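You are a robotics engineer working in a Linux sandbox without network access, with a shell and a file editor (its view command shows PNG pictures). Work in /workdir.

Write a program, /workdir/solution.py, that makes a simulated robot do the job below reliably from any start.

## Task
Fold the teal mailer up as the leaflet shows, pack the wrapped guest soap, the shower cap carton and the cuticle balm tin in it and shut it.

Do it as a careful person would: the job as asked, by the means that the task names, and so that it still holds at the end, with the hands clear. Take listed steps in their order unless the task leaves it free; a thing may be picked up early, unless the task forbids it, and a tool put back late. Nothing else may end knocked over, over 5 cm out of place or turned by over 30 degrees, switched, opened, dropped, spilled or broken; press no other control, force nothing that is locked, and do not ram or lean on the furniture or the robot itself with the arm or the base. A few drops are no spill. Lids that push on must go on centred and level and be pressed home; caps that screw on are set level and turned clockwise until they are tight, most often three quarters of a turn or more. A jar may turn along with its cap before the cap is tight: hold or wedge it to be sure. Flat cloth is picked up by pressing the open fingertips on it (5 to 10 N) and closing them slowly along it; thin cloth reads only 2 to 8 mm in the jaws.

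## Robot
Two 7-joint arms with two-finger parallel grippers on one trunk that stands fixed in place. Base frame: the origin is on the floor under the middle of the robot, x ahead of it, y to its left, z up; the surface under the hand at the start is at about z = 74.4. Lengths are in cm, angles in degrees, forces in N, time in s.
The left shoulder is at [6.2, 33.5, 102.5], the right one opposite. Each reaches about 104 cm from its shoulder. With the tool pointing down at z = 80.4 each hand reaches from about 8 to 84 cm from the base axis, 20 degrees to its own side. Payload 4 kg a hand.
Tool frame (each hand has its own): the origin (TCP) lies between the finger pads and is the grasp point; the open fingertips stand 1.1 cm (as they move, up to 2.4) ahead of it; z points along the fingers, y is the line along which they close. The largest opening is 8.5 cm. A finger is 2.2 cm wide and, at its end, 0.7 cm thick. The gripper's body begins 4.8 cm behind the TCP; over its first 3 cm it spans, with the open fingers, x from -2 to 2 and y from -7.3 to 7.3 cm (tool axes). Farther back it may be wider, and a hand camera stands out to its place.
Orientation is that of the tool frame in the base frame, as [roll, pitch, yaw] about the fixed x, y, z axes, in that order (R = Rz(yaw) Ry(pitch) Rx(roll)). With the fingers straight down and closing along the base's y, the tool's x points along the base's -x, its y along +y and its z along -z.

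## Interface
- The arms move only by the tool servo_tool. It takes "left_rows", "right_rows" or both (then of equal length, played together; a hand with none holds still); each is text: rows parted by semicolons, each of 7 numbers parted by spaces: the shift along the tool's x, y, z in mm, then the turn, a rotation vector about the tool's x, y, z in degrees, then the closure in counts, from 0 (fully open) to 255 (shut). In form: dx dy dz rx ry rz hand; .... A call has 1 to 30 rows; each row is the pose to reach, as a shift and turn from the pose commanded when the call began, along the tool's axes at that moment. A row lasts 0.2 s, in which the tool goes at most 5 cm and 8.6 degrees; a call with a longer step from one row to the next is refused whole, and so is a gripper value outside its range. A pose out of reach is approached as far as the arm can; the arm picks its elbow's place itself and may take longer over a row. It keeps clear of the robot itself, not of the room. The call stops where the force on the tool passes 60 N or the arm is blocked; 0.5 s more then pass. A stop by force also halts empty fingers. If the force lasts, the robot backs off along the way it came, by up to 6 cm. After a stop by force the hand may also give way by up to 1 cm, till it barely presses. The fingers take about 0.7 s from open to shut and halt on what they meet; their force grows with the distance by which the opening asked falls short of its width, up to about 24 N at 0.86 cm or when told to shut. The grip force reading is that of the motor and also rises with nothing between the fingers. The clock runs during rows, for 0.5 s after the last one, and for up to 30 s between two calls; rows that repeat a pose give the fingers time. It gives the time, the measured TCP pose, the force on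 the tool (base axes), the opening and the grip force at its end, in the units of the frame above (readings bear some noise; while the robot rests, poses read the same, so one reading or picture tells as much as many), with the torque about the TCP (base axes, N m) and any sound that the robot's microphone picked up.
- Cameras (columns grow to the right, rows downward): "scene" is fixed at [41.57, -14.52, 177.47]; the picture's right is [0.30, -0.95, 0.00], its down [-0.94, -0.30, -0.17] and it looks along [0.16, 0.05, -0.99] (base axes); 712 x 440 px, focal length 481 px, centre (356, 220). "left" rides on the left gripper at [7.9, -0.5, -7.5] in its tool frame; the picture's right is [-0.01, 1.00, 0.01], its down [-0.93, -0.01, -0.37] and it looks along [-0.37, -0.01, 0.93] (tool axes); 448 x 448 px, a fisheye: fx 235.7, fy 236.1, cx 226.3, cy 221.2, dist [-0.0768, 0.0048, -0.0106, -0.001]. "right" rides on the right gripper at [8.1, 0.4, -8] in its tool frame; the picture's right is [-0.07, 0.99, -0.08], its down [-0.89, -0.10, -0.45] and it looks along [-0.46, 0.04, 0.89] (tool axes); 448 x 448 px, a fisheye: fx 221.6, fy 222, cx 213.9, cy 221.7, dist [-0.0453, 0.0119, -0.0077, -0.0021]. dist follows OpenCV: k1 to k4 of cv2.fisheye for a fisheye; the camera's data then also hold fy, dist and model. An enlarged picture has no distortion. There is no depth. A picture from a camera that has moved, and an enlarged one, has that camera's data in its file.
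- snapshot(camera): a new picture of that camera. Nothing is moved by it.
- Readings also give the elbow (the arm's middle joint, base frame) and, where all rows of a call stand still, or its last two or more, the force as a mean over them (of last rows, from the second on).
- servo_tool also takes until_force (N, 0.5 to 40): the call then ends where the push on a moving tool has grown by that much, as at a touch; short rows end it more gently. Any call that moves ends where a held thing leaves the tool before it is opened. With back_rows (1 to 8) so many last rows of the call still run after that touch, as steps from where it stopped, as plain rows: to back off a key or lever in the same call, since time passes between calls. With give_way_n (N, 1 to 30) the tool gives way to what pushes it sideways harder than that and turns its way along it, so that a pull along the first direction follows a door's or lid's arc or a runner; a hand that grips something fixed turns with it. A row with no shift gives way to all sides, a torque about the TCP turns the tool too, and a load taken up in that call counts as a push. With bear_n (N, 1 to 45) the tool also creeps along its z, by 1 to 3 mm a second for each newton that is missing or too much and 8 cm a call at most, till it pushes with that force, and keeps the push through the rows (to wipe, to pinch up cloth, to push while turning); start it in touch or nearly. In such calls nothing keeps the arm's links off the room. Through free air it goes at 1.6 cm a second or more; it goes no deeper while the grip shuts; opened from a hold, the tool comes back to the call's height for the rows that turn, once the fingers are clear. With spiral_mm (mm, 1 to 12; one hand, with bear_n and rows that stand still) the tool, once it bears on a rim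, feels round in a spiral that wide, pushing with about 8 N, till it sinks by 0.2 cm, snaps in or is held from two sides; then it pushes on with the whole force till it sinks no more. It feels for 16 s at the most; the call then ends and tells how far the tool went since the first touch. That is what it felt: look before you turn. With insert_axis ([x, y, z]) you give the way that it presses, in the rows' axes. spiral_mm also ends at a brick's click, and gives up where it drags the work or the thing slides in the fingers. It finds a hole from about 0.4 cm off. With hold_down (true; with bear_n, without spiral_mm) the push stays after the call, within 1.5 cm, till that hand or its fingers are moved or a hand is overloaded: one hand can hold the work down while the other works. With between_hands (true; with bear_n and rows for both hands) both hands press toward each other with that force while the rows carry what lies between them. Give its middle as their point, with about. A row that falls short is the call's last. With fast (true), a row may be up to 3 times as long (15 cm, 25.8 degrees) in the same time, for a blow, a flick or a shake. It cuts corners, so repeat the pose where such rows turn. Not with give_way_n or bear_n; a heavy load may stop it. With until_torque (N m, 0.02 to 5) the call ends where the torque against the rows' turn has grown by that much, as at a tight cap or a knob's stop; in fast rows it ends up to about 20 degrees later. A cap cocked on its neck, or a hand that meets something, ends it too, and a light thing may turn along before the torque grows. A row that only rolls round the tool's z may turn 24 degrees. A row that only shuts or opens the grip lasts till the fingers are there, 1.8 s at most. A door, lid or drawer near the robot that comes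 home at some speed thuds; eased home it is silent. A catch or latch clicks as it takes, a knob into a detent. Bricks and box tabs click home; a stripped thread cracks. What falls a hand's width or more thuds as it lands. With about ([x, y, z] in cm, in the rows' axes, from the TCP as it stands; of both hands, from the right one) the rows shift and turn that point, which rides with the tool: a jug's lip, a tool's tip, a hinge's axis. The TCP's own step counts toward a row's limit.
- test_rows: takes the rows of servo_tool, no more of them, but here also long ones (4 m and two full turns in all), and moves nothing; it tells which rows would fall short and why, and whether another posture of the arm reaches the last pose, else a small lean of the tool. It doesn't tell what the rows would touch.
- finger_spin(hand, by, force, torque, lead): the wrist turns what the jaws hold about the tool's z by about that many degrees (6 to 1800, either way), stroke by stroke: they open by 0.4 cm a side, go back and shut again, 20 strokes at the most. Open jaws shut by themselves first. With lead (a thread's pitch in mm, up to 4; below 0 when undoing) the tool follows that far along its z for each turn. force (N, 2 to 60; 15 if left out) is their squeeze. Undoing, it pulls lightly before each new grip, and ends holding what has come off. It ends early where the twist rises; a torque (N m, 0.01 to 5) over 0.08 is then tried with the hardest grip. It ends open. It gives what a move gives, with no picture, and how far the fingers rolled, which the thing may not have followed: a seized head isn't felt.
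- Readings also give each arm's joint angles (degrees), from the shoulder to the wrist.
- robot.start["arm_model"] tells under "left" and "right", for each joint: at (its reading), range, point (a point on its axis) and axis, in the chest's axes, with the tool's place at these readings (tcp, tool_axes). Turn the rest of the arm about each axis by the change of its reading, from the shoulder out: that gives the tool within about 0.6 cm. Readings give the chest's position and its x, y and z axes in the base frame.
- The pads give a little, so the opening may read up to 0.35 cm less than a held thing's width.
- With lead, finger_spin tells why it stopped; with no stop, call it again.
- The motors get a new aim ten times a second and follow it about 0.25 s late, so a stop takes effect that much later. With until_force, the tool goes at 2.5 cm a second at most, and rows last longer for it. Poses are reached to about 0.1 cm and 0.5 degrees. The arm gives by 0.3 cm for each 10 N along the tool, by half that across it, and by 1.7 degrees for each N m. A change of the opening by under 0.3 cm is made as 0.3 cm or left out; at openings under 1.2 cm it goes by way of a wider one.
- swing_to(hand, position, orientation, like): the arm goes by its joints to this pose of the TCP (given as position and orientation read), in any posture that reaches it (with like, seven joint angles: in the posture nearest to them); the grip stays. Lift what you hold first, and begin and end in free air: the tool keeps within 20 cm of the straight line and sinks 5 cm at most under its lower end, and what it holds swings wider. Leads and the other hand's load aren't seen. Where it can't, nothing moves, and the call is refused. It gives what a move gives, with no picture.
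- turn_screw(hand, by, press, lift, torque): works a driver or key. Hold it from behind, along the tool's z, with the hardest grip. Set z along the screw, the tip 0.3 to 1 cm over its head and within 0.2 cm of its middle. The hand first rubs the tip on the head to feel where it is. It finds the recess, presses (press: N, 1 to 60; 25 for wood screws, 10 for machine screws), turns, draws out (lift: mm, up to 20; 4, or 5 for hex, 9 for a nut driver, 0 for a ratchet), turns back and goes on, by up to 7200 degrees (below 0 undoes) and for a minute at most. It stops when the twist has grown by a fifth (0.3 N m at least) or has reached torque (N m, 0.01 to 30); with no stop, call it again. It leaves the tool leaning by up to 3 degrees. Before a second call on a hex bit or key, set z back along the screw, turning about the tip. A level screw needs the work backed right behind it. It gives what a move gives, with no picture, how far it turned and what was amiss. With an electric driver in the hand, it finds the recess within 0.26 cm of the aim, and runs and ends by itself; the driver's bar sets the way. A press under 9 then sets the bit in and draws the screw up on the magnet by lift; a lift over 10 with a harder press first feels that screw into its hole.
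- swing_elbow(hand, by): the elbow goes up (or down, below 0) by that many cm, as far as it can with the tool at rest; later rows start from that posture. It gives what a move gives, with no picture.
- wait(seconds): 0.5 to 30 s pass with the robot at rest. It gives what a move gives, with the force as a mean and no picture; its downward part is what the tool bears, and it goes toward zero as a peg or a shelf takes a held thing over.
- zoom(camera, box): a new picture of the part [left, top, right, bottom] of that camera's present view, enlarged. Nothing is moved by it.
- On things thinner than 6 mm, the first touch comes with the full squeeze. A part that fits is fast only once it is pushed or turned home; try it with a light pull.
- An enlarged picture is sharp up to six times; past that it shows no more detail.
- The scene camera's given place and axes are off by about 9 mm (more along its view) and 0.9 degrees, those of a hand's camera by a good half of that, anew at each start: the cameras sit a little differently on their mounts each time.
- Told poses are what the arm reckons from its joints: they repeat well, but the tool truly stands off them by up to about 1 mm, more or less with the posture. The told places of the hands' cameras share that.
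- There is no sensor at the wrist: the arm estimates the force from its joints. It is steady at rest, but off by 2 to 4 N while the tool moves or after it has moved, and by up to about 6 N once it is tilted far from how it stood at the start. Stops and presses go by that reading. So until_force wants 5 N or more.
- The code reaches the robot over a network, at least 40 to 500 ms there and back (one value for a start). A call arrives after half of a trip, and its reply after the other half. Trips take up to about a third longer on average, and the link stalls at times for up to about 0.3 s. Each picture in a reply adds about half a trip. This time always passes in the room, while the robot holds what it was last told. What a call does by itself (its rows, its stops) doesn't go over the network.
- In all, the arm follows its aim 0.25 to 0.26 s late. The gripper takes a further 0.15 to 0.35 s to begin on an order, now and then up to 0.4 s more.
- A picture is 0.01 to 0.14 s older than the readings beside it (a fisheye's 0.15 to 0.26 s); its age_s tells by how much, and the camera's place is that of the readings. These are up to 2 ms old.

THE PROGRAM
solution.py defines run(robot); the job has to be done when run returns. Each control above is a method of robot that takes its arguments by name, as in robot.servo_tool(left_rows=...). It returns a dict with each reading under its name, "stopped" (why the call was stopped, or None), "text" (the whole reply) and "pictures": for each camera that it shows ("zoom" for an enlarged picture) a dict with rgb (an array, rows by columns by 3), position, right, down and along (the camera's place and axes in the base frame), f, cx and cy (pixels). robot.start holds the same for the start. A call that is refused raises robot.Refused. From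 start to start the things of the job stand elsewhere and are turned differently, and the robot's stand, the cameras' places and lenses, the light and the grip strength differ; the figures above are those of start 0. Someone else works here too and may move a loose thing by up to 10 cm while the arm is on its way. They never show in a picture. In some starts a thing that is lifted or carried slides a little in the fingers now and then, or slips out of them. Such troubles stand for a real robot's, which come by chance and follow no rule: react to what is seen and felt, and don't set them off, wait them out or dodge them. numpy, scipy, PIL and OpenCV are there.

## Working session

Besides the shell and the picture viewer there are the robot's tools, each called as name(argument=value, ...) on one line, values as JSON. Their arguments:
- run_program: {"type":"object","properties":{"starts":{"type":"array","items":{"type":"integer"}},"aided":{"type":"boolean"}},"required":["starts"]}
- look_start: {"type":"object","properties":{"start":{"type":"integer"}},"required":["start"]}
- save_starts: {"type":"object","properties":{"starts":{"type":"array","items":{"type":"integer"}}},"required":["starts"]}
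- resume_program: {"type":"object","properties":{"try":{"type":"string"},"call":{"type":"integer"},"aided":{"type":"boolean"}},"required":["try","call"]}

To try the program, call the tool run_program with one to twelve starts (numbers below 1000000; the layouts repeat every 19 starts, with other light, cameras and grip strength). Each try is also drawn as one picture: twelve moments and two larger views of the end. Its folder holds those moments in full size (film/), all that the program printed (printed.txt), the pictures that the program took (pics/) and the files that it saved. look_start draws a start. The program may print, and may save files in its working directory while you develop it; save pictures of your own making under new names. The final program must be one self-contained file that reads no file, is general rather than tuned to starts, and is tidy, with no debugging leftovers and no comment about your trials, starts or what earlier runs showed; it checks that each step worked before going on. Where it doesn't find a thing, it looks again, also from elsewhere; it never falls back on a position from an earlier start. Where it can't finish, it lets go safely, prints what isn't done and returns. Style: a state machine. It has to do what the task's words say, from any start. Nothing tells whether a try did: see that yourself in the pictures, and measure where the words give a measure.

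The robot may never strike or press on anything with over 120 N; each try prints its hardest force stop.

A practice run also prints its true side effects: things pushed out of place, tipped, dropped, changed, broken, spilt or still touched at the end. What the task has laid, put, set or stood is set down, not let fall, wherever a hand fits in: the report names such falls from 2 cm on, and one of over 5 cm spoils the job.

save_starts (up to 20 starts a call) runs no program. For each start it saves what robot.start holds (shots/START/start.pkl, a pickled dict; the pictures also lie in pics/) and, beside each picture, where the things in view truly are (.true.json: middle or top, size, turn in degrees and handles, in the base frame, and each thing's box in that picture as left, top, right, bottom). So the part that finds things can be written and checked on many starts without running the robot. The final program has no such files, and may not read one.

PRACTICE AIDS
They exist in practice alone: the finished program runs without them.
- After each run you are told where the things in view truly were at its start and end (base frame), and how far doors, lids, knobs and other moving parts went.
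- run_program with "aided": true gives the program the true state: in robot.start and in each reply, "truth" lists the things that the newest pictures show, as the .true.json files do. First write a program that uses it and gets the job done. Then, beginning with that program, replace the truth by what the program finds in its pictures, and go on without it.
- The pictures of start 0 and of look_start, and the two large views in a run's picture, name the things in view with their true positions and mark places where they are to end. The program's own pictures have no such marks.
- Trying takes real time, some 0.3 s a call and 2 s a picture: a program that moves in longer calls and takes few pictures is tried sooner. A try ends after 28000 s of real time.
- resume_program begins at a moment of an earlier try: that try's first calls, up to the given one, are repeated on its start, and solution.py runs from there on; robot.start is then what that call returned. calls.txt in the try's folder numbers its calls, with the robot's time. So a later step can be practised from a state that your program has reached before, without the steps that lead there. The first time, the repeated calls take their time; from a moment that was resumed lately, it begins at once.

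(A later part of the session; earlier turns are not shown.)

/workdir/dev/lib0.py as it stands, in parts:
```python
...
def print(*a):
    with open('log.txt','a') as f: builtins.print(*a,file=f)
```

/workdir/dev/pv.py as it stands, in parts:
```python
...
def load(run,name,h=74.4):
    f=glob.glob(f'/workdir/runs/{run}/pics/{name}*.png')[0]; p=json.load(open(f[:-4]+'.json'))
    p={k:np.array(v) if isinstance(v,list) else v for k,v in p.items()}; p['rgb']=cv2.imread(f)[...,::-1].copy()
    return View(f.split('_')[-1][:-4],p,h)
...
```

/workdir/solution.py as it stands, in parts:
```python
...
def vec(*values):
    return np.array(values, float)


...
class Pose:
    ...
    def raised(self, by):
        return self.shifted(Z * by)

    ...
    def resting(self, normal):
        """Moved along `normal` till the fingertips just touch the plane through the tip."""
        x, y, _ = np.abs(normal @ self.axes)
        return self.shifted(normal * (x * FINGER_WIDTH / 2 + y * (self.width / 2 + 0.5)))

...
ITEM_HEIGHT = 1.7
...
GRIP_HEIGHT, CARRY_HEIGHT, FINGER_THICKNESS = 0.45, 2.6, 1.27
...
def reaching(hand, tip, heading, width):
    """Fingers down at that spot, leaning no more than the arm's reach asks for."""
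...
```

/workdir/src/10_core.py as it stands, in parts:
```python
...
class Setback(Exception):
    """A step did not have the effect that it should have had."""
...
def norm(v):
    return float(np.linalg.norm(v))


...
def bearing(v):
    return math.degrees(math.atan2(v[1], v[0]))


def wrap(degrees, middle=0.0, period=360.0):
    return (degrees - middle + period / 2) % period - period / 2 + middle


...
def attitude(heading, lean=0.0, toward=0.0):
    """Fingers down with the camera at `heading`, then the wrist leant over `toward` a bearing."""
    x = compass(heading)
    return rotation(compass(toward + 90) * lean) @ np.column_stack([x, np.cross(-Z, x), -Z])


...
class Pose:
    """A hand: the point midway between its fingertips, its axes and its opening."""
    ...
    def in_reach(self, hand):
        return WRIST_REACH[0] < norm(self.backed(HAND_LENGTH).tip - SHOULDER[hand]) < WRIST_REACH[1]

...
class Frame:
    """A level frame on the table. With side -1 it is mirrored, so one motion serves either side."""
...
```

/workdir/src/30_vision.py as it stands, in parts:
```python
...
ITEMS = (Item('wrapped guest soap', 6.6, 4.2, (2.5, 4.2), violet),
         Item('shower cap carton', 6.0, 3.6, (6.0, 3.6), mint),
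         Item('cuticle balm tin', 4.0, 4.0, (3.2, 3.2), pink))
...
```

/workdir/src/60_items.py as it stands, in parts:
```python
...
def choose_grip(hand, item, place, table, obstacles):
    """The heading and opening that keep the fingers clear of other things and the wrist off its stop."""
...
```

```bash
cd /workdir && dev/V 063 && cp dev/v.png dev/v063.png; ls runs/063_start97/pics | grep png | sort -n | tr '\n' ' ' | sed 's/.png//g; s/_scene/s/g; s/_left/l/g; s/_right/r/g'; echo; cat src/60_items.py
```

```text
000l 000r 000s 006s 007l 008r 011l 012r 016l 017r 034s 035l 036r 040r 043r 059s 060l 061r 065l 068l 085s 086l 087r 091r 094r 113s 114l 115r 118s 119l 120r 127s 128l 129r 136s 137l 138r 145r 148r 166s 167l 168r 171s 172l 173r 180s 181l 182r 189s 190l 191r 198r 201r 217s 218l 219r 222s 223l 224r 230s 231l 232r 238s 239l 240r 245s 246l 247r 259s 260l 261r 263s 264l 265r 276s 277l 278r 280s 281l 282r 294s 295l 296r 298s 299l 300r 311s 312l 313r 315s 316l 317r 333s 334l 335r 351s 352l 367s 368r 383s 384l 395s 396l 406s 407l 408r 426s 427l 444s 445r 463s 464l 465r 468r 472s 473l 474r 477s 478l 479r 485s 486l 487r 493s 494l 495r 501r 504r 516s 517l 518r 521r 525s 526l 527r 530s 531l 532r 538s 539l 540r 546s 547l 548r 554r 557r 565s 566l 567r 581s 582l 583r 586r 590s 591l 592r 595s 596l 597r 603s 604l 605r 611s 612l 613r 619l 622l 633s 634l 635r 638r 642s 643l 644r 647s 648l 649r 655s 656l 657r 663s 664l 665r 671l 674l 682s 683l 684r 698s 699l 700r 703r 707s 708l 709r 712s 713l 714r 720s 721l 722r 728s 729l 730r 736r 739r 754s 755l 756r 759r 763s 764l 765r 768s 769l 770r 776s 777l 778r 784s 785l 786r 792r 795r 809s 810l 811r 814r 818s 819l 820r 823s 824l 825r 831s 832l 833r 839s 840l 841r 847r 850r 865s 866l 867r 870r 874s 875l 876r 879s 880l 881r 887s 888l 889r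 895s 896l 897r 903r 906r 920s 921l 922r 925r 929s 930l 931r 934s 935l 936r 942s 943l 944r 950s 951l 952r 958r 961r 975s 976l 977r 980r 984s 985l 986r 989s 990l 991r 997s 998l 999r 1005s 1006l 1007r 1013r 1016r 1031s 1032l 1033r 1036r 1040s 1041l 1042r 1045s 1046l 1047r 1053s 1054l 1055r 1061s 1062l 1063r 1069r 1072r 1086s 1087l 1088r 1091r 1095s 1096l 1097r 1100s 1101l 1102r 1108s 1109l 1110r 1116s 1117l 1118r 1124r 1127r 1139s 1140l 1141r 1151s 1152l 1153r 1156r 1160s 1161l 1162r 1165r 1168r 1176s 1177l 1178r 1188s 1189l 1190r 1193r 1197s 1198l 1199r 1206s 1207l 1208r 1241s 1242l 1243r 


# ----------------------------------------------------------------- the items

GRIP_HEIGHT, CARRY_HEIGHT, FINGER_THICKNESS = 0.45, 2.6, 1.27
ROW, ROW_END = -0.5, 7.65  # The items lie in a row across the box that ends short of where the wings go.


def hand_for(point):
    return 'left' if point[1] > 0 else 'right'


def reaching(hand, tip, heading, width):
    """Fingers down at that spot, leaning no more than the arm's reach asks for."""
    toward = bearing(SHOULDER[hand] - tip)
    for lean in sorted(range(-30, 46, 3), key=abs):
        pose = Pose(tip, attitude(heading, lean, toward), width)
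        if pose.in_reach(hand):
            return pose
    raise Setback('an item lies out of reach')


def choose_grip(hand, item, place, table, obstacles):
    """The heading and opening that keep the fingers clear of other things and the wrist off its stop."""
    def cost(grip):
        heading, width = grip
        fingers = [place.origin + compass(heading + turn) * (width / 2 + 1.3) for turn in (-90, 90)]
        room = min([norm((finger - middle)[:2]) - radius for finger in fingers for middle, radius in obstacles] + [1.5])
        twist = wrap((heading - bearing(place.origin - SHOULDER[hand])) * OUTWARD[hand] + 25)
        depth = table.local(place.origin + compass(heading) * 10)[0]
        return abs(twist) / 60 + 5 * (not -150 < twist < 125) + 3 * (width > item.width) - 2 * room + max(0, depth - 38)

    if is_round(item):
        return min([(heading, item.width) for heading in range(0, 360, 15)], key=cost)
    return min([(place.yaw + 90 * k, item.length if k % 2 else item.width) for k in range(4)], key=cost)


def pick(arms, eyes, item, place, table, obstacles):
    """Looks from close by till the item is where it was last seen, then lifts it. Gives hand and heading."""
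    hand, steady, trust = hand_for(place.origin), False, 0
    for attempt in range(7):
        heading, width = choose_grip(hand, item, place, table, obstacles)
        opening = min(width + 2.2, WIDE_OPEN)
        near, far = Z * 2.5 - compass(heading) * 4, Z * (9 + attempt) - compass(heading + 50 * attempt) * 6
        arms.move(hand, reaching(hand, place.origin + (near if steady else far), heading, WIDE_OPEN))
        x, y, z = place.origin
        views, points = eyes.look(hand), grid(z, 0.2, (x - 17, x + 17), (y - 17, y + 17))
        expected = np.linalg.norm(points - place.origin, axis=2) < 2.5
        found = find_item(views, item, points, 0.2) or find_item(views, item, points, 0.2, expected, on_table=False)
        dbg_item(item, found)  #D
        was_steady, steady = steady, found is not None
        if found is not None:
            trust = trust + 1 + 2 * was_steady if norm(found.origin - place.origin) < 1.2 else 0
            place = found
            if trust >= 3:
                break
    else:
        raise Setback('the %s is not to be found from close by' % item.name)
    heading = heading if is_round(item) else wrap(place.yaw, heading, 90)
    grip = reaching(hand, place.origin - Z * ITEM_HEIGHT, heading, opening)
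    grip = grip.raised(max(GRIP_HEIGHT, grip.resting(Z).tip[2] - grip.tip[2] + 0.1))
    arms.move(hand, grip.raised(3.5), grip.raised(2.5))
    if arms.move(hand, grip, step=0.5, until_force=9):
        raise Setback('a finger came down on something beside the %s' % item.name)
    arms.move(hand, grip.opened(width + 1), grip.opened(width + 0.2))
    arms.loaded.add(hand)
    for short in (0.4, 0.75, 1.1, 1.45):
        arms.move(hand, *[grip.opened(width - short)] * 4)
        if arms.held_open(hand) > 0.17:
            break
    dbg(JOB, 'gripped %.1f %.2f %s' % (arms.squeeze(hand), arms.held_open(hand), item.name[:3]))  #D
    arms.move(hand, arms.aim[hand].raised(CARRY_HEIGHT), step=1, carrying=True)
    check_load(arms, hand)
    return hand, heading


def has_item(arms, hand):
    log('  load', hand, hand in arms.loaded, '%.2f %.1f' % (arms.held_open(hand), arms.squeeze(hand)))  #D
    return hand in arms.loaded and (arms.held_open(hand) > 0.1 or arms.squeeze(hand) > 5)


def check_load(arms, hand):
    if not has_item(arms, hand):
        raise Setback('the hand has come away empty')


def set_down(arms, hand, pose):
    """Lowers what the hand holds till it lies, and opens the fingers a little."""
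    check_load(arms, hand)
    arms.move(hand, pose, step=0.5, until_force=8, carrying=True)
    release(arms, hand)


def release(arms, hand):
    arms.move(hand, *[arms.aim[hand].opened(min(arms.width(hand) + 1, WIDE_OPEN))] * 4)
    arms.loaded.discard(hand)


def put_aside(arms, hand, heading, spot):
    pose = reaching(hand, spot, heading, arms.aim[hand].width)
    sag = 3 * norm(pose.axes[2, :2] - arms.aim[hand].axes[2, :2])
    pose = pose.raised(arms.aim[hand].tip[2] - CARRY_HEIGHT - spot[2] + sag)
    arms.move(hand, pose.raised(CARRY_HEIGHT), step=3, carrying=True)
    set_down(arms, hand, pose)
    arms.move(hand, arms.aim[hand].backed(8))


def bring_beside(arms, hand, box):
    """Carries the item low and wide of the lid to the box's side, and turns it the way it goes in."""
    frame, held = box.mirrored(-OUTWARD[hand]), arms.aim[hand]
    u, _, z = frame.local(held.tip)
    beside = frame.pose((26, 1, z + 3 * norm(held.axes[2, :2])), 225, width=held.width)
    clear = [held.shifted(frame.direction(26 - u, 0, 0))] if u < 26 else []
    arms.move(hand, *clear, beside, step=3, carrying=True)


def in_box(box, u, v, z, width=0.0):
    return box.pose((u, v, z), 270, width=width)


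def put_in_box(arms, hand, box, across):
    """Sets the item down near the middle of the box, the only place where the open hand fits in."""
    held = arms.aim[hand]
    goal = in_box(box, across, ROW, held.tip[2] - CARRY_HEIGHT - box.origin[2] + CARD, held.width)
    outside = box.mirrored(-OUTWARD[hand]).pose((17, -2, box.local(goal.tip)[2]), 250, width=held.width)
    check_load(arms, hand)
    arms.move(hand, outside.raised(7.4), goal.raised(7.4), carrying=True)
    if arms.move(hand, goal.raised(1.2), until_force=9, carrying=True):
        raise Setback('the way down into the box is not free')
    set_down(arms, hand, goal)
    dbg(JOB, 'set down', box)  #D
    arms.move(hand, arms.aim[hand].raised(2.6))


def push_to_end(arms, hand, box, end, across, along, breadth):
    """Shut fingers push an item that lies at that place in the box to one end of the row."""
    behind, far = across - end * (breadth / 2 + FINGER_THICKNESS + 0.5), end * (ROW_END - breadth - FINGER_THICKNESS)
    arms.move(hand, *[in_box(box, behind, along, 3.4)] * 5)
    if not arms.move(hand, in_box(box, behind, along, 0.7), step=0.5, until_force=8):
        arms.move(hand, in_box(box, far, along, 0.7), step=0.6)
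    arms.move(hand, in_box(box, across / 2, along, 4), step=1.5)
    dbg(JOB, 'pushed', box)  #D


def leave_box(arms, hand, box):
    pose = arms.aim[hand]
    arms.move(hand, pose.raised(6), pose.raised(12).shifted(box.direction(0, -7, 0)))


def row_in(box, places):
    """For one or two items in the box: the end that each belongs to, its middle, and its breadth along the row."""
    row = {}
    for item, place in places.items():
        (across, along, _), turn = box.local(place.origin), place.yaw - box.yaw
        divide = sum(box.local(other.origin)[0] for other in places.values() if other is not place)
        breadth = item.width if is_round(item) else item.length * abs(cos(turn)) + item.width * abs(sin(turn))
        row[item] = (1 if across > divide else -1), across, float(np.clip(along, -2.5, 0)), breadth
    return row


def intrusion(points, table, box):
    """How far points lie within the room that the blank and the hands need for the folding."""
    points, work = np.asarray(points)[..., :2], work_place(table, SIDES_AHEAD)
    stops = [frame.point(0, 4, 0)[:2] for frame in (box, edge_place(table)[0], work_place(table, BACK_AHEAD))]
    track = np.vstack([np.linspace(a, b, 8) for a, b in zip(stops, stops[1:])])
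    swept = 28.5 - np.linalg.norm(points[..., None, :] - track, axis=-1).min(-1)
    beside = np.minimum(42 - np.abs(points[..., 1]), 12 - np.abs(points[..., 0] - work.origin[0] + 2))
    return np.maximum(np.maximum(swept, beside), 0)


def spot_aside(views, table, box, place, others):
    """The nearest bare place on the table that is out of the way, or None."""
    hand, points = hand_for(place.origin), grid(table.origin[2], 1.0)

    def distance(point):
        return np.linalg.norm((points - point)[..., :2], axis=2)

    bare = (seen_as(views, 'table', points) + seen_as(views, 'teal', points) > 0.5) | (distance(place.origin) < 5.5)
    room = np.min([distance_inside(closed(np.uint8(bare)))] + [distance(other) - 4 for other in others], axis=0)
    depth = table.local(points)[..., 0]
    in_the_way = intrusion(points - Y * 1.5 * OUTWARD[hand], table, box)
    cost = distance(place.origin) + 5 * np.maximum(8 - room, 0) + 8 * in_the_way
    cost[(room < 4) | (depth < 8) | (depth > 32) | (np.abs(distance(SHOULDER[hand]) - 48) > 18)
         | (np.abs(points[..., 1] * OUTWARD[hand] - 35) > 20)] = np.inf
    return points.reshape(-1, 3)[cost.argmin()] if np.isfinite(cost.min()) else None
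```

View /workdir/dev/v063.png

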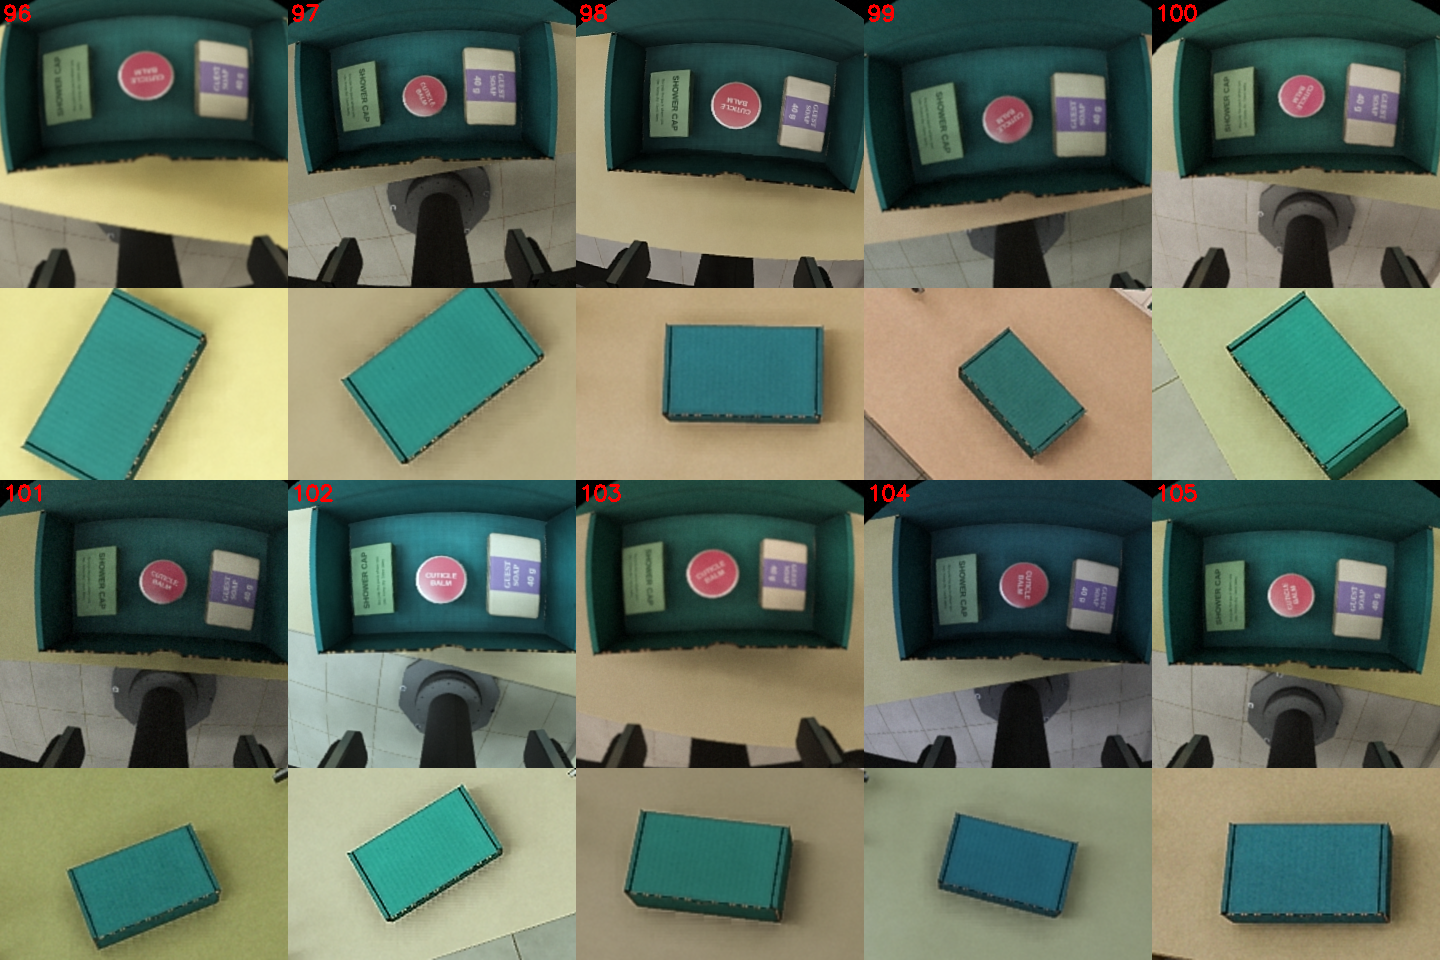

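View /workdir/runs/063_start97/film.png

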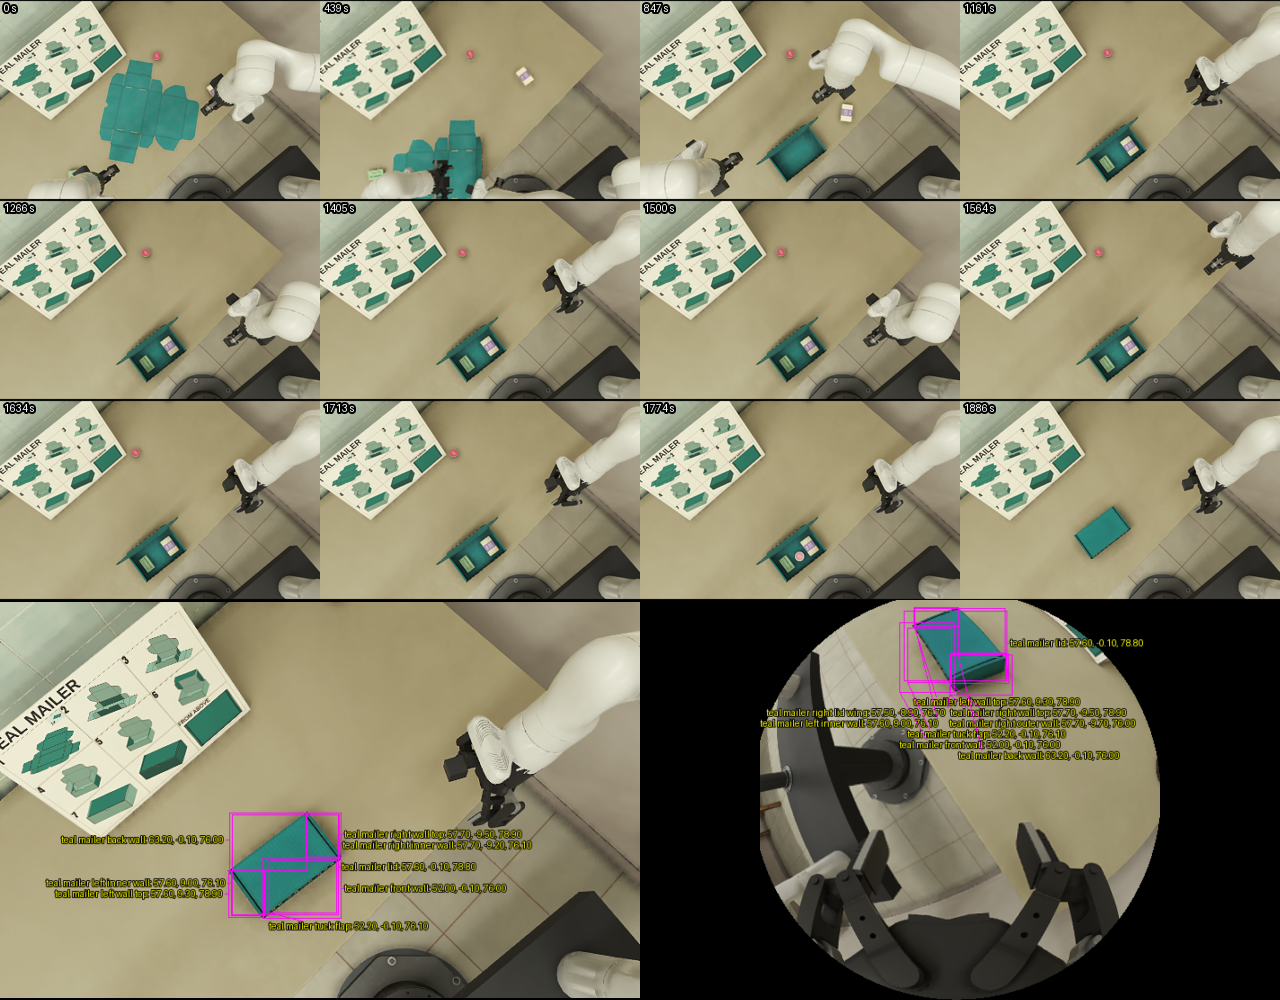

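```bash
cd /workdir && H=300 dev/P 063_start97 '^(094|148|201|739|795|850|1072|1127)_right'; python3 - <<'E'
import json,numpy as np
for n in ('094','148','201','739','795','850','906','961','1016','1072','1127','1168'):
    j=json.load(open('/workdir/runs/063_start97/pics/%s_right.json'%n))
    print(n,np.round(j['position'],1),'right',np.round(j['right'],2),'along',np.round(j['along'],2))
j=json.load(open('/workdir/runs/063_start97/pics/000_right.json')); print('start',np.round(j['right'],2),np.round(j['along'],2))
E
sed -n 1,400p src/10_core.py
```

```text
094 [ 78.2 -20.4  85.8] right [0.95 0.2  0.23] along [ 0.29 -0.43 -0.86]
148 [ 77.6 -20.1  85.3] right [0.85 0.45 0.27] along [ 0.45 -0.37 -0.81]
201 [ 78.  -19.7  84.9] right [0.84 0.44 0.31] along [ 0.49 -0.38 -0.79]
739 [ 78.8 -18.8  84.9] right [0.84 0.45 0.31] along [ 0.49 -0.37 -0.79]
795 [ 78.7 -19.   83.8] right [0.68 0.66 0.31] along [ 0.62 -0.29 -0.73]
850 [ 78.8 -18.4  83.4] right [0.67 0.66 0.35] along [ 0.65 -0.29 -0.7 ]
906 [ 79.2 -17.9  83.6] right [0.66 0.66 0.35] along [ 0.65 -0.29 -0.7 ]
961 [ 79.7 -17.3  83.6] right [0.66 0.66 0.35] along [ 0.65 -0.28 -0.7 ]
1016 [ 79.3 -17.7  82.4] right [0.47 0.82 0.32] along [ 0.75 -0.18 -0.63]
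1072 [ 79.9 -16.9  82.3] right [0.46 0.83 0.32] along [ 0.75 -0.18 -0.64]
1127 [ 79.9 -16.7  81.6] right [0.24 0.94 0.26] along [ 0.82 -0.05 -0.57]
1168 [ 80.  -16.3  80.8] right [0.23 0.93 0.27] along [ 0.85 -0.06 -0.52]
start [0.06 1.   0.02] [ 0.45 -0.01 -0.89]
"""Folds the teal mailer up, packs the soap, the shower cap carton and the balm tin in it, and shuts it.

The mailer is followed by fitting a model of its panels and creases to the pictures; the items are found by
their coloured marks. The class Job, at the end, is the state machine. Lengths are in cm, angles in degrees.
"""

import math
import re
import sys  #D
from collections import Counter, namedtuple
from contextlib import suppress

import cv2
import numpy as np
from scipy.ndimage import map_coordinates
from scipy.optimize import least_squares
from scipy.spatial.transform import Rotation

# ------------------------------------------------------------------ geometry

X, Y, Z = np.eye(3)
HANDS = ('left', 'right')
OTHER = {'left': 'right', 'right': 'left'}
OUTWARD = {'left': 1, 'right': -1}
FINGER_WIDTH, WIDE_OPEN, HAND_LENGTH = 2.2, 8.5, 33.4
SHOULDER = {hand: np.array([6.2, 33.5 * OUTWARD[hand], 102.5]) for hand in HANDS}
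WRIST_REACH = (27.5, 70.0)
SURFACE, PLATE_AHEAD = 74.4, 16.0


class Setback(Exception):
    """A step did not have the effect that it should have had."""


def vec(*values):
    return np.array(values, float)


def norm(v):
    return float(np.linalg.norm(v))


def sin(degrees):
    return math.sin(math.radians(degrees))


def cos(degrees):
    return math.cos(math.radians(degrees))


def compass(degrees):
    return vec(cos(degrees), sin(degrees), 0)


def bearing(v):
    return math.degrees(math.atan2(v[1], v[0]))


def wrap(degrees, middle=0.0, period=360.0):
    return (degrees - middle + period / 2) % period - period / 2 + middle


def rotation(rotvec):
    return cv2.Rodrigues(np.radians(np.asarray(rotvec, float)))[0]


def rotvec_of(matrix):
    return Rotation.from_matrix(matrix).as_rotvec(degrees=True)


def attitude(heading, lean=0.0, toward=0.0):
    """Fingers down with the camera at `heading`, then the wrist leant over `toward` a bearing."""
    x = compass(heading)
    return rotation(compass(toward + 90) * lean) @ np.column_stack([x, np.cross(-Z, x), -Z])


def tip_ahead(width):
    """How far the fingertips stand ahead of the TCP at this opening."""
    return math.sqrt(5.75 ** 2 - (width / 2 - 0.57) ** 2) - 3.3


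class Pose:
    """A hand: the point midway between its fingertips, its axes and its opening."""

    def __init__(self, tip, axes, width=0.0):
        self.tip, self.axes, self.width = np.asarray(tip, float), axes, width

    @property
    def tcp(self):
        return self.tip - self.axes[:, 2] * tip_ahead(self.width)

    def shifted(self, by):
        return Pose(self.tip + by, self.axes, self.width)

    def raised(self, by):
        return self.shifted(Z * by)

    def backed(self, by):
        return self.shifted(-self.axes[:, 2] * by)

    def opened(self, width):
        return Pose(self.tip, self.axes, width)

    def with_tcp_kept(self, width):
        return Pose(self.tcp + self.axes[:, 2] * tip_ahead(width), self.axes, width)

    def turned(self, rotvec, about):
        turn = rotation(rotvec)
        return Pose(about + turn @ (self.tip - about), turn @ self.axes, self.width)

    def resting(self, normal):
        """Moved along `normal` till the fingertips just touch the plane through the tip."""
        x, y, _ = np.abs(normal @ self.axes)
        return self.shifted(normal * (x * FINGER_WIDTH / 2 + y * (self.width / 2 + 0.5)))

    def in_reach(self, hand):
        return WRIST_REACH[0] < norm(self.backed(HAND_LENGTH).tip - SHOULDER[hand]) < WRIST_REACH[1]

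    def tilt_and_heading(self, hand):
        """The heading is counted the way round that the hand's last joint can go."""
        up = -self.axes[:, 2]
        tilt = compass(bearing(up) + 90) * math.degrees(math.acos(np.clip(up[2], -1, 1)))
        return tilt, wrap(bearing(rotation(-tilt) @ self.axes[:, 0]), -45 * OUTWARD[hand])


def between(hand, a, b, part):
    (tilt_a, heading_a), (tilt_b, heading_b) = a.tilt_and_heading(hand), b.tilt_and_heading(hand)
    axes = rotation(tilt_a + (tilt_b - tilt_a) * part) @ attitude(heading_a + (heading_b - heading_a) * part)
    return Pose(a.tip + (b.tip - a.tip) * part, axes, a.width + (b.width - a.width) * part)


class Frame:
    """A level frame on the table. With side -1 it is mirrored, so one motion serves either side."""

    def __init__(self, origin, yaw, side=1):
        self.origin, self.yaw, self.side = np.asarray(origin, float), yaw, side
        self.axes = rotation(Z * yaw) * vec(side, 1, 1)

    def mirrored(self, side):
        return Frame(self.origin, self.yaw, side)

    def point(self, *local):
        return self.origin + self.axes @ vec(*local)

    def direction(self, *local):
        return self.axes @ vec(*local)

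    def local(self, point):
        return (np.asarray(point, float) - self.origin) @ self.axes

    def pose(self, tip, heading, lean=0.0, toward=0.0, width=0.0):
        heading, toward = (bearing(self.axes @ compass(a)) for a in (heading, toward))
        return Pose(self.point(*tip), attitude(heading, lean, toward), width)


# ---------------------------------------------------------------------- arms

ELBOW_UP = [-17, 18, -7, 95, -20, 72, 88]
ELBOW_OUT = [-57, 38, -77, 93, 17, 71, 51]
ELBOW_WIDE = [-70, 55, -98, 93, 33, 78, 32]


class Arms:
    """Moves the two hands along lists of poses and keeps their latest readings."""

    ROWS_PER_CALL = 30
    COMPLIANCE = vec(0.04, 0.04, 0.055)

    def __init__(self, robot):
        self.robot, self.reading = robot, robot.start
        self.aim = {hand: self.measured(hand) for hand in HANDS}
        self.preload, self.loaded, self.clicks, self.rest = {}, set(), 0, ELBOW_OUT
        self.empty = dict.fromkeys(HANDS, 0.0)

    def measured(self, hand):
        axes = Rotation.from_euler('xyz', self.reading[hand + '_orientation'], degrees=True).as_matrix()
        width = self.width(hand)
        return Pose(self.reading[hand + '_position'] + axes[:, 2] * tip_ahead(width), axes, width)

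    def width(self, hand):
        return float(np.clip(self.reading[hand + '_gripper_width'], 0, WIDE_OPEN))

    def force(self, hand):
        return vec(*self.reading[hand + '_ft_force'])

    def squeeze(self, hand):
        return self.reading[hand + '_grip_force']

    def held_open(self, hand):
        """By how much something between the fingers keeps them from the opening asked."""
        return self.width(hand) - self.aim[hand].width

    def move(self, hand, *poses, **options):
        return self.together({hand: list(poses)}, **options)

    def together(self, paths, step=4.5, turn=8.0, carrying=False, **options):
        """Plays the paths in step. Tells whether an asked-for touch ended them."""
        rows = self._rows(paths, step, turn)
        while any(rows.values()):
            sent = {hand: poses[:self.ROWS_PER_CALL] for hand, poses in rows.items()}
            wanted = {**self.aim, **{hand: poses[-1] for hand, poses in sent.items()}}
            self.reading = self.robot.servo_tool(
                **{hand + '_rows': self._text(hand, poses) for hand, poses in sent.items()}, **options)
            dbg_reply(self.reading)  #D
            text, stopped = self.reading['text'], self.reading['stopped']
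            self.clicks += ' '.join(re.findall(r'heard:.*', text)).count('click')
            for hand, pose in wanted.items():
                fell_short = stopped or hand + ' hand out of reach' in text
                self.aim[hand] = self.measured(hand).with_tcp_kept(pose.width) if fell_short else pose
            if not stopped:
                if any(norm(self.aim[hand].tip - pose.tip) > 1.5 for hand, pose in wanted.items()):
                    raise Setback('a pose is out of reach')
                rows = {hand: poses[self.ROWS_PER_CALL:] for hand, poses in rows.items()}
            elif 'left the tool' in stopped:
                if carrying:
                    raise Setback('what the hand held has slipped out')
                row = re.search(r'row (\d+)', stopped)
                rest = {hand: poses[min(int(row.group(1)) if row else 1, len(sent[hand])) - 1:]
                        for hand, poses in rows.items()}
                rows = self._rows({hand: rest.get(hand, [wanted[hand]]) for hand in HANDS}, step, turn)
            elif 'until_force' in options:
                return True
            else:
                if 'something outside' in stopped:
                    self.rest = ELBOW_UP
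                raise Setback('an arm was stopped: %s' % stopped)
        return False

    def _rows(self, paths, step, turn):
        rows = {hand: [self.aim[hand]] for hand in paths}
        for index in range(max(map(len, paths.values()), default=0)):
            legs = {hand: (rows[hand][-1], path[min(index, len(path) - 1)]) for hand, path in paths.items()}
            count = 1
            for hand, (a, b) in legs.items():
                probes = [between(hand, a, b, part) for part in np.linspace(0, 1, 5)]
                for p, q in zip(probes, probes[1:]):
                    need = max(norm(q.tcp - p.tcp) / step, norm(rotvec_of(p.axes.T @ q.axes)) / turn)
                    count = max(count, math.ceil(4 * need))
            for hand, (a, b) in legs.items():
                rows[hand] += [between(hand, a, b, (k + 1) / count) for k in range(count)]
        return {hand: poses[1:] for hand, poses in rows.items()}

    def _text(self, hand, poses):
        start = self.aim[hand]
        return ';'.join('%.2f %.2f %.2f %.3f %.3f %.3f %d' % (
            *(pose.tcp - start.tcp) @ start.axes * 10, *rotvec_of(start.axes.T @ pose.axes),
            round(255 * (1 - pose.width / WIDE_OPEN))) for pose in poses)

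    def joints(self, hand):
        return vec(*self.reading[hand + '_joint angles'])

    def holds(self, hand):
        return self.aim[hand].width == 0 and self.width(hand) > self.empty[hand] + 0.07

    def park(self, *hands, posture=None):
        """Takes hands aside, facing the work, and resets their arms, as elbows and wrists wander with use."""
        posture, poses, paths = posture or self.rest, {}, {}
        for hand in hands:
            side, width = OUTWARD[hand], self.aim[hand].width
            poses[hand] = Pose((47, 29 * side, SURFACE + 25), attitude(-70 * side, 22, 90 * side), width)
            tilt, heading = self.aim[hand].tilt_and_heading(hand)
            heading += np.clip(0.5 * side * (self.joints(hand)[6] - posture[6]), -95, 95)
            heading = np.clip(heading, -45 * side - 170, -45 * side + 170)
            paths[hand] = [Pose(poses[hand].tip, rotation(tilt * 0.3) @ attitude(heading), width)]
        with suppress(Setback):
            self.together({hand: path for hand, path in paths.items() if norm(self.aim[hand].tip - path[0].tip) > 1})
        for hand, pose in poses.items():
            if np.abs(self.joints(hand) - posture).max() < 8 and norm(self.aim[hand].tip - pose.tip) < 1:
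                continue
            orientation = Rotation.from_matrix(pose.axes).as_euler('xyz', degrees=True)
            try:
                self.reading = self.robot.swing_to(hand=hand, position=pose.tcp.tolist(),
                                                   orientation=orientation.tolist(), like=posture)
                dbg_reply(self.reading)  #D
                self.aim[hand] = self.measured(hand).opened(pose.width)
            except self.robot.Refused:
                log('swing refused', sys.exc_info()[1])  #D
                self.move(hand, pose)

    def press(self, paths, force):
        """Sets the fingertips down at the end of each path and keeps them pushing straight down."""
        self.together({hand: path[:-1] + [path[-1].raised(h) for h in (2, 0.7, 0.5)] for hand, path in paths.items()})
        self.settle({hand: path[-1] for hand, path in paths.items()}, force)

    def settle(self, spots, force):
        """From just above its spot, each hand bears down with that force and without a sideways push."""
        unloaded = {hand: self.force(hand) for hand in spots}
        self.together({hand: [spot.raised(-0.035 * force)] for hand, spot in spots.items()}, step=0.5)
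        for _ in range(6):
            excess = {hand: self.force(hand) - unloaded[hand] - Z * force for hand in spots}
            if all(abs(e[2]) < 0.25 * force and norm(e[:2]) < 0.1 * force + 1 for e in excess.values()):
                break
            self.together({hand: [self.aim[hand].shifted(np.clip(e * self.COMPLIANCE, -0.8, 0.8))]
                           for hand, e in excess.items()}, step=0.5)
        for hand, spot in spots.items():
            if (self.force(hand) - unloaded[hand])[2] < 0.4 * force:
                raise Setback('the fingertips found nothing to press on')
            self.preload[hand] = self.aim[hand].tip - self.measured(hand).tip

    def letting_go(self, hand, lift=2.0):
        """The poses by which a pressing hand leaves its place without dragging it."""
        pose = self.aim[hand].shifted(-self.preload.pop(hand, 0))
        return [pose.raised(0.1), pose.raised(0.5), pose.raised(lift)]
```

View /workdir/dev/v.png

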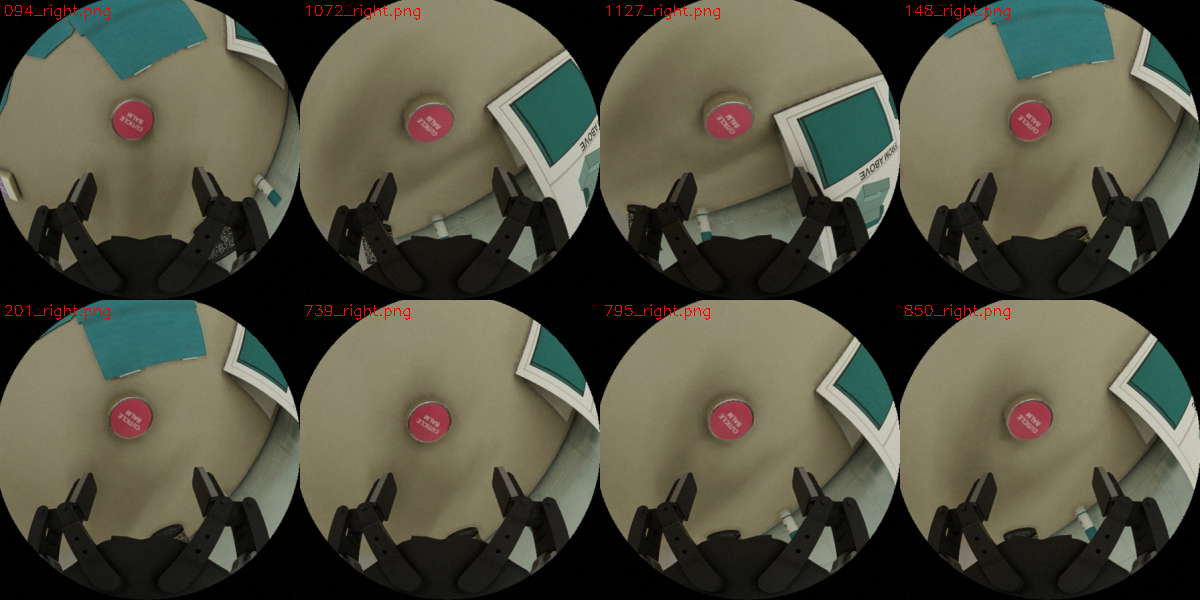

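```bash
cd /workdir && grep -n "ITEMS\b\|ITEM_HEIGHT\|^Item\|def footprints\|def is_round" -A3 src/30_vision.py | head -70; grep -n "reaching(" src/*.py; cat > /tmp/t.py <<'E'
import sys,json; sys.path.insert(0,'/workdir')
from solution import *
T=73.0
for x,y,h in ((80.7,-24.3,105),(82,-23.8,120),(83.5,-22.5,135),(85,-21,150),(86,-19.5,165),(86.3,-19,180),(86.3,-19,195)):
    g=reaching('right',vec(x,y,T),h,ITEMS[2].width+2.2)
    g=g.raised(max(GRIP_HEIGHT,g.resting(Z).tip[2]-g.tip[2]+0.1))
    yz=abs(g.axes[2,1])
    print(x,y,h,'lean %.0f'%math.degrees(math.acos(-g.axes[2,2])),'slope of jaws %.2f'%yz,'mid %.2f'%(g.tip[2]-T),'far finger at the tin %.2f'%(g.tip[2]-T+yz*ITEMS[2].width/2))
E
python3 /tmp/t.py; cat dev/M dev/B; ls dev
```

```text
199:Item = namedtuple('Item', 'name length width mark tint')
200:ITEM_HEIGHT = 1.7
201:ITEMS = (Item('wrapped guest soap', 6.6, 4.2, (2.5, 4.2), violet),
202-         Item('shower cap carton', 6.0, 3.6, (6.0, 3.6), mint),
203-         Item('cuticle balm tin', 4.0, 4.0, (3.2, 3.2), pink))
204-FAINT, PLAIN = 0.1, 0.15
--
207:def is_round(item):
208-    return item.length == item.width
209-
210-
src/60_items.py:13:def reaching(hand, tip, heading, width):
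src/60_items.py:45:        arms.move(hand, reaching(hand, place.origin + (near if steady else far), heading, WIDE_OPEN))
src/60_items.py:60:    grip = reaching(hand, place.origin - Z * ITEM_HEIGHT, heading, opening)
src/60_items.py:100:    pose = reaching(hand, spot, heading, arms.aim[hand].width)
80.7 -24.3 105 lean 9 slope of jaws 0.15 mid 0.68 far finger at the tin 0.99
82 -23.8 120 lean 12 slope of jaws 0.19 mid 0.88 far finger at the tin 1.26
83.5 -22.5 135 lean 15 slope of jaws 0.21 mid 1.02 far finger at the tin 1.43
85 -21 150 lean 18 slope of jaws 0.19 mid 1.06 far finger at the tin 1.45
86 -19.5 165 lean 21 slope of jaws 0.15 mid 1.00 far finger at the tin 1.30
86.3 -19 180 lean 21 slope of jaws 0.06 mid 0.72 far finger at the tin 0.85
86.3 -19 195 lean 21 slope of jaws 0.03 mid 0.60 far finger at the tin 0.66
#!/usr/bin/env python3
"""M exp.py [kwargs for Mock] : builds the experiment and runs it on the offline replica"""
import sys,glob,os,traceback; os.environ['OMP_NUM_THREADS']=os.environ['OPENBLAS_NUM_THREADS']='1'; sys.path.insert(0,'/workdir/dev')
import mock,numpy as np,cv2
src=''.join(open(f).read() for f in sorted(glob.glob(os.environ.get('SRC','/workdir/src')+'/*.py'))+['/workdir/dev/debug.py','/workdir/dev/'+sys.argv[1]])
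fn='/tmp/built%d.py'%os.getpid(); open(fn,'w').write(src); G={}; exec(compile(src,fn,'exec'),G)
r=eval('mock.Mock(%s)'%(sys.argv[2] if len(sys.argv)>2 else '')); G['MOCK']=r
def log(*a):
    t=' '.join(map(str,a)); c='' if t.startswith('  !') else r.report()
    r.track.append((None,t.split('#')[0],0,0))
    if r.quiet==2:
        if 'WARN' in c or 'SETBACK' in t or t.startswith(('shut','aside')): print(t.split('|')[0]+(t[t.index('|M'):] if t.startswith('shut') else ''),c[c.index('WARN'):] if 'WARN' in c else '')
    else: print((t.split('#')[0]+t[t.index('|M'):] if r.quiet and '|M' in t else t)+('  >> '+c if c else ''))
G['log']=log; G['PICS']='N' in os.environ
try: G['run'](r)
except Exception: print(traceback.format_exc(limit=-2)); r.quiet=0; G['dbg'](G['JOB'],'CRASH',pic=True)
if r.frames:
    f=r.frames[-int(os.environ.get('N',4)):]; f+=[f[0]*0]*(len(f)%2); cv2.imwrite('/workdir/dev/v.png',np.vstack([np.hstack(f[i:i+2]) for i in range(0,len(f),2)]))
import pickle; pickle.dump(r.track,open('/tmp/track.pkl','wb'))
#!/bin/bash
# build: B exp.py -> experiment build; B -> final build
cd /workdir
if [ -n "$1" ]; then cat src/*.py dev/debug.py dev/$1 > solution.py; else cat src/*.py | grep -v '#D$' > solution.py; fi
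python3 -c "import solution" 
B
BR
C
F
G
K
KK
KR
L
M
MA
MS
P
R
SC
SD
V
all.py
all0.png
all1.png
catch.py
debug.py
e1.py
e2.py
e3.py
e4.py
e5.py
e6.py
e7.py
e8.py
e_side.py
ed.py
f1.py
f2.py
final_062.py
geo.py
inbox.py
lay.png
leaf.png
lib0.py
mock.py
nopic.py
ortho.png
ortho.py
outline.py
pv.py
r1.py
r2.py
scores.py
t1.py
tv.py
v.png
v063.png
```

```bash
cd /workdir && python3 - <<'E'
import re
p='src/60_items.py'; s=open(p).read()
old=s[s.index('def reaching('):s.index('def choose_grip(')]
new='''def reaching(hand, tip, heading, width):
    """Fingers down at that spot, with the least slant that the arm's reach asks for."""
    for lean in LEANS:
        pose = Pose(tip, attitude(heading, norm(lean), heading + bearing(lean)), width)
        if pose.in_reach(hand):
            return pose
    raise Setback('an item lies out of reach')


'''
s=s.replace(old,new)
s=s.replace('''def hand_for(point):''','''def slant(lean):
    """How ill a lean, along and across the heading, suits a flat item. Across, it lifts one finger over its top."""
    return math.hypot(lean[0], 4 * lean[1])


LEANS = sorted(product(range(-42, 43, 3), range(-42, 43, 2)), key=slant)


def hand_for(point):''',1)
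a='''    """The heading and opening that keep the fingers clear of other things and the wrist off its stop."""'''
assert a in s
s=s.replace(a,'''    """The heading and opening that keep the fingers level and clear of other things, and the wrist off its stop."""''')
a='''        return abs(twist) / 60 + 5 * (not -150 < twist < 125) + 3 * (width > item.width) - 2 * room + max(0, depth - 38)
'''
assert a in s
s=s.replace(a,'''        lean = reaching(hand, place.origin - Z * ITEM_HEIGHT, heading, width).axes[2]
        return abs(twist) / 60 + 5 * (not -150 < twist < 125) + 3 * (width > item.width) - 2 * room \\
            + max(0, depth - 38) + 10 * slant(lean)
''')
open(p,'w').write(s)
p='src/10_core.py'; s=open(p).read()
s=s.replace('from contextlib import suppress\n','from contextlib import suppress\nfrom itertools import product\n',1)
open(p,'w').write(s)
E
grep -n "\bproduct\b\|\bslant\b" src/*.py; dev/B; cat > /tmp/t.py <<'E'
import sys,json,glob,time; sys.path[:0]=['/workdir','/workdir/dev']
import solution as N, final_062 as O, numpy as np, math
def grip(M,item,p,yaw,T,edge=36):
    it=[i for i in M.ITEMS if i.name==item][0]; hand=M.hand_for(p)
    place=M.Frame((p[0],p[1],T+M.ITEM_HEIGHT),yaw); table=M.Frame((edge,0,T),0)
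    h,w=M.choose_grip(hand,it,place,table,[])
    g=M.reaching(hand,place.origin-M.Z*M.ITEM_HEIGHT,h,min(w+2.2,8.5)); g=g.raised(max(M.GRIP_HEIGHT,g.resting(M.Z).tip[2]-g.tip[2]+0.1))
    far=g.tip[2]-T+abs(g.axes[2,1])*w/2-abs(g.axes[2,0])*.5
    return M.wrap(h),w>it.width,math.degrees(math.acos(min(1,-g.axes[2,2]))),far
seen=0
for d in sorted(glob.glob('/workdir/shots/*'),key=lambda d:int(d.split('/')[-1])):
    things={}
    for f in glob.glob(d+'/**/*.true.json',recursive=True):
        j=json.load(open(f)); j=j if isinstance(j,list) else j.get('things',j)
        for t in j: things[t['name']]=t
    for it in N.ITEMS:
        t=things.get(it.name)
        if not t: continue
        seen+=1
        p=t.get('middle'); yaw=[v for k,v in t.items() if 'turn' in k][0]
        o,n=grip(O,it.name,p,yaw,p[2]-.75),grip(N,it.name,p,yaw,p[2]-.75)
        if o[2]>.1 or abs(o[0]-n[0])>1 or n[2]>.1: print(d.split('/')[-1],it.name[-6:],p,'old %.0f %d lean %.0f far %.2f'%o,'| new %.0f %d lean %.0f far %.2f'%n)
print(seen)
for it in N.ITEMS[::2]:
  for x in (78,81,84,88):
    t0=time.time()
    for M in (O,N):
        r=np.array([grip(M,it.name,(x,-24),yaw,73) for yaw in range(0,180 if it is N.ITEMS[0] else 1,10)])
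        print(it.name[-4:],x,M.__name__[:3],'ends %d'%r[:,1].sum(),'lean max %.0f'%r[:,2].max(),'far',np.round(r[:,3],1))
E
python3 /tmp/t.py
```

```text
src/10_core.py:12:from itertools import product
src/60_items.py:9:def slant(lean):
src/60_items.py:14:LEANS = sorted(product(range(-42, 43, 3), range(-42, 43, 2)), key=slant)
src/60_items.py:22:    """Fingers down at that spot, with the least slant that the arm's reach asks for."""
src/60_items.py:40:            + max(0, depth - 38) + 10 * slant(lean)Traceback (most recent call last):
  File "/tmp/t.py", line 20, in <module>
    p=t.get('middle'); yaw=[v for k,v in t.items() if 'turn' in k][0]
                           ~~~~~~~~~~~~~~~~~~~~~~~~~~~~~~~~~~~~~~~^^^
IndexError: list index out of range
```

```bash
cd /workdir && f=$(find shots/2 -name '*.true.json' | head -1); python3 -c "
import json,sys; j=json.load(open('$f')); print([t for t in j if 'tin' in t['name'] or 'soap' in t['name'] or 'cap' in t['name']][:1] or j[:1])"; sed -i "s/yaw=\[v for k,v in t.items() if 'turn' in k\]\[0\]/yaw=next((v for k,v in t.items() if 'yaw' in k or 'deg' in k),0)/; s/p=t.get('middle')/p=next(v for k,v in t.items() if any(w in k for w in ('mid','pos','cent','at')) and isinstance(v,list))/" /tmp/t.py; python3 /tmp/t.py
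```

```text
1 t soap [32.3, -37.4, 74.6] old 61 0 lean 3 far 0.54 | new 61 0 lean 6 far 0.40
2 lm tin [80.7, -24.3, 73.8] old 135 0 lean 9 far 0.85 | new -180 0 lean 9 far 0.37
7 t soap [75.6, -42.4, 74.8] old 135 0 lean 3 far 0.50 | new 135 0 lean 3 far 0.42
12 lm tin [32.0, -32.8, 75.2] old 30 0 lean 3 far 0.48 | new 30 0 lean 3 far 0.42
16 carton [75.4, 9.3, 75.5] old 175 0 lean 9 far 0.44 | new 175 0 lean 9 far 0.37
20 t soap [32.3, -37.4, 74.6] old 61 0 lean 3 far 0.54 | new 61 0 lean 6 far 0.40
21 lm tin [80.7, -24.3, 73.8] old 135 0 lean 9 far 0.85 | new -180 0 lean 9 far 0.37
26 t soap [75.6, -42.4, 74.8] old 135 0 lean 3 far 0.50 | new 135 0 lean 3 far 0.42
31 lm tin [32.0, -32.8, 75.2] old 30 0 lean 3 far 0.48 | new 30 0 lean 3 far 0.42
35 carton [75.4, 9.3, 75.5] old 175 0 lean 9 far 0.44 | new 175 0 lean 9 far 0.37
114
soap 78 fin ends 8 lean max 6 far [0.4 0.9 0.9 0.9 0.8 0.8 0.7 0.6 0.5 0.7 0.7 0.7 0.7 0.6 0.6 0.5 0.5 0.5]
soap 78 sol ends 8 lean max 9 far [0.4 0.4 0.7 0.5 0.4 0.4 0.4 0.4 0.4 0.4 0.7 0.6 0.4 0.4 0.4 0.4 0.4 0.4]
soap 81 fin ends 7 lean max 12 far [0.4 0.4 0.5 1.7 1.6 1.4 1.2 1.  0.7 0.4 1.3 1.3 1.3 1.2 1.1 0.9 0.8 0.6]
soap 81 sol ends 7 lean max 18 far [0.3 0.3 0.3 0.3 0.6 0.3 0.5 0.3 0.3 0.3 0.3 1.  0.7 0.5 0.3 0.4 0.3 0.3]
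soap 84 fin ends 6 lean max 15 far [0.4 0.3 0.6 0.8 1.9 1.7 1.5 1.2 0.9 0.5 1.6 1.6 1.5 1.4 1.3 1.1 0.9 0.7]
soap 84 sol ends 8 lean max 25 far [0.3 0.3 0.5 0.3 0.9 0.6 0.6 0.3 0.5 0.3 0.3 0.5 1.1 0.7 0.5 0.5 0.3 0.5]
soap 88 fin ends 6 lean max 24 far [0.6 0.5 0.9 1.3 3.  2.6 2.2 1.8 1.3 0.7 2.5 2.5 2.4 2.2 2.  1.7 1.4 1. ]
soap 88 sol ends 8 lean max 34 far [0.3 0.3 0.3 0.5 0.6 1.  0.6 0.6 0.3 0.3 0.3 0.3 0.6 1.2 0.8 0.6 0.5 0.3]
 tin 78 fin ends 0 lean max 6 far [0.7]
 tin 78 sol ends 0 lean max 6 far [0.4]
 tin 81 fin ends 0 lean max 12 far [1.1]
 tin 81 sol ends 0 lean max 12 far [0.3]
 tin 84 fin ends 0 lean max 15 far [0.4]
 tin 84 sol ends 0 lean max 15 far [0.3]
 tin 88 fin ends 0 lean max 24 far [0.6]
 tin 88 sol ends 0 lean max 24 far [0.3]Traceback (most recent call last):
  File "<string>", line 2, in <module>
    import json,sys; j=json.load(open('shots/2/pics/000_scene.true.json')); print([t for t in j if 'tin' in t['name'] or 'soap' in t['name'] or 'cap' in t['name']][:1] or j[:1])
                                                                                                            ~^^^^^^^^
TypeError: string indices must be integers, not 'str'
```

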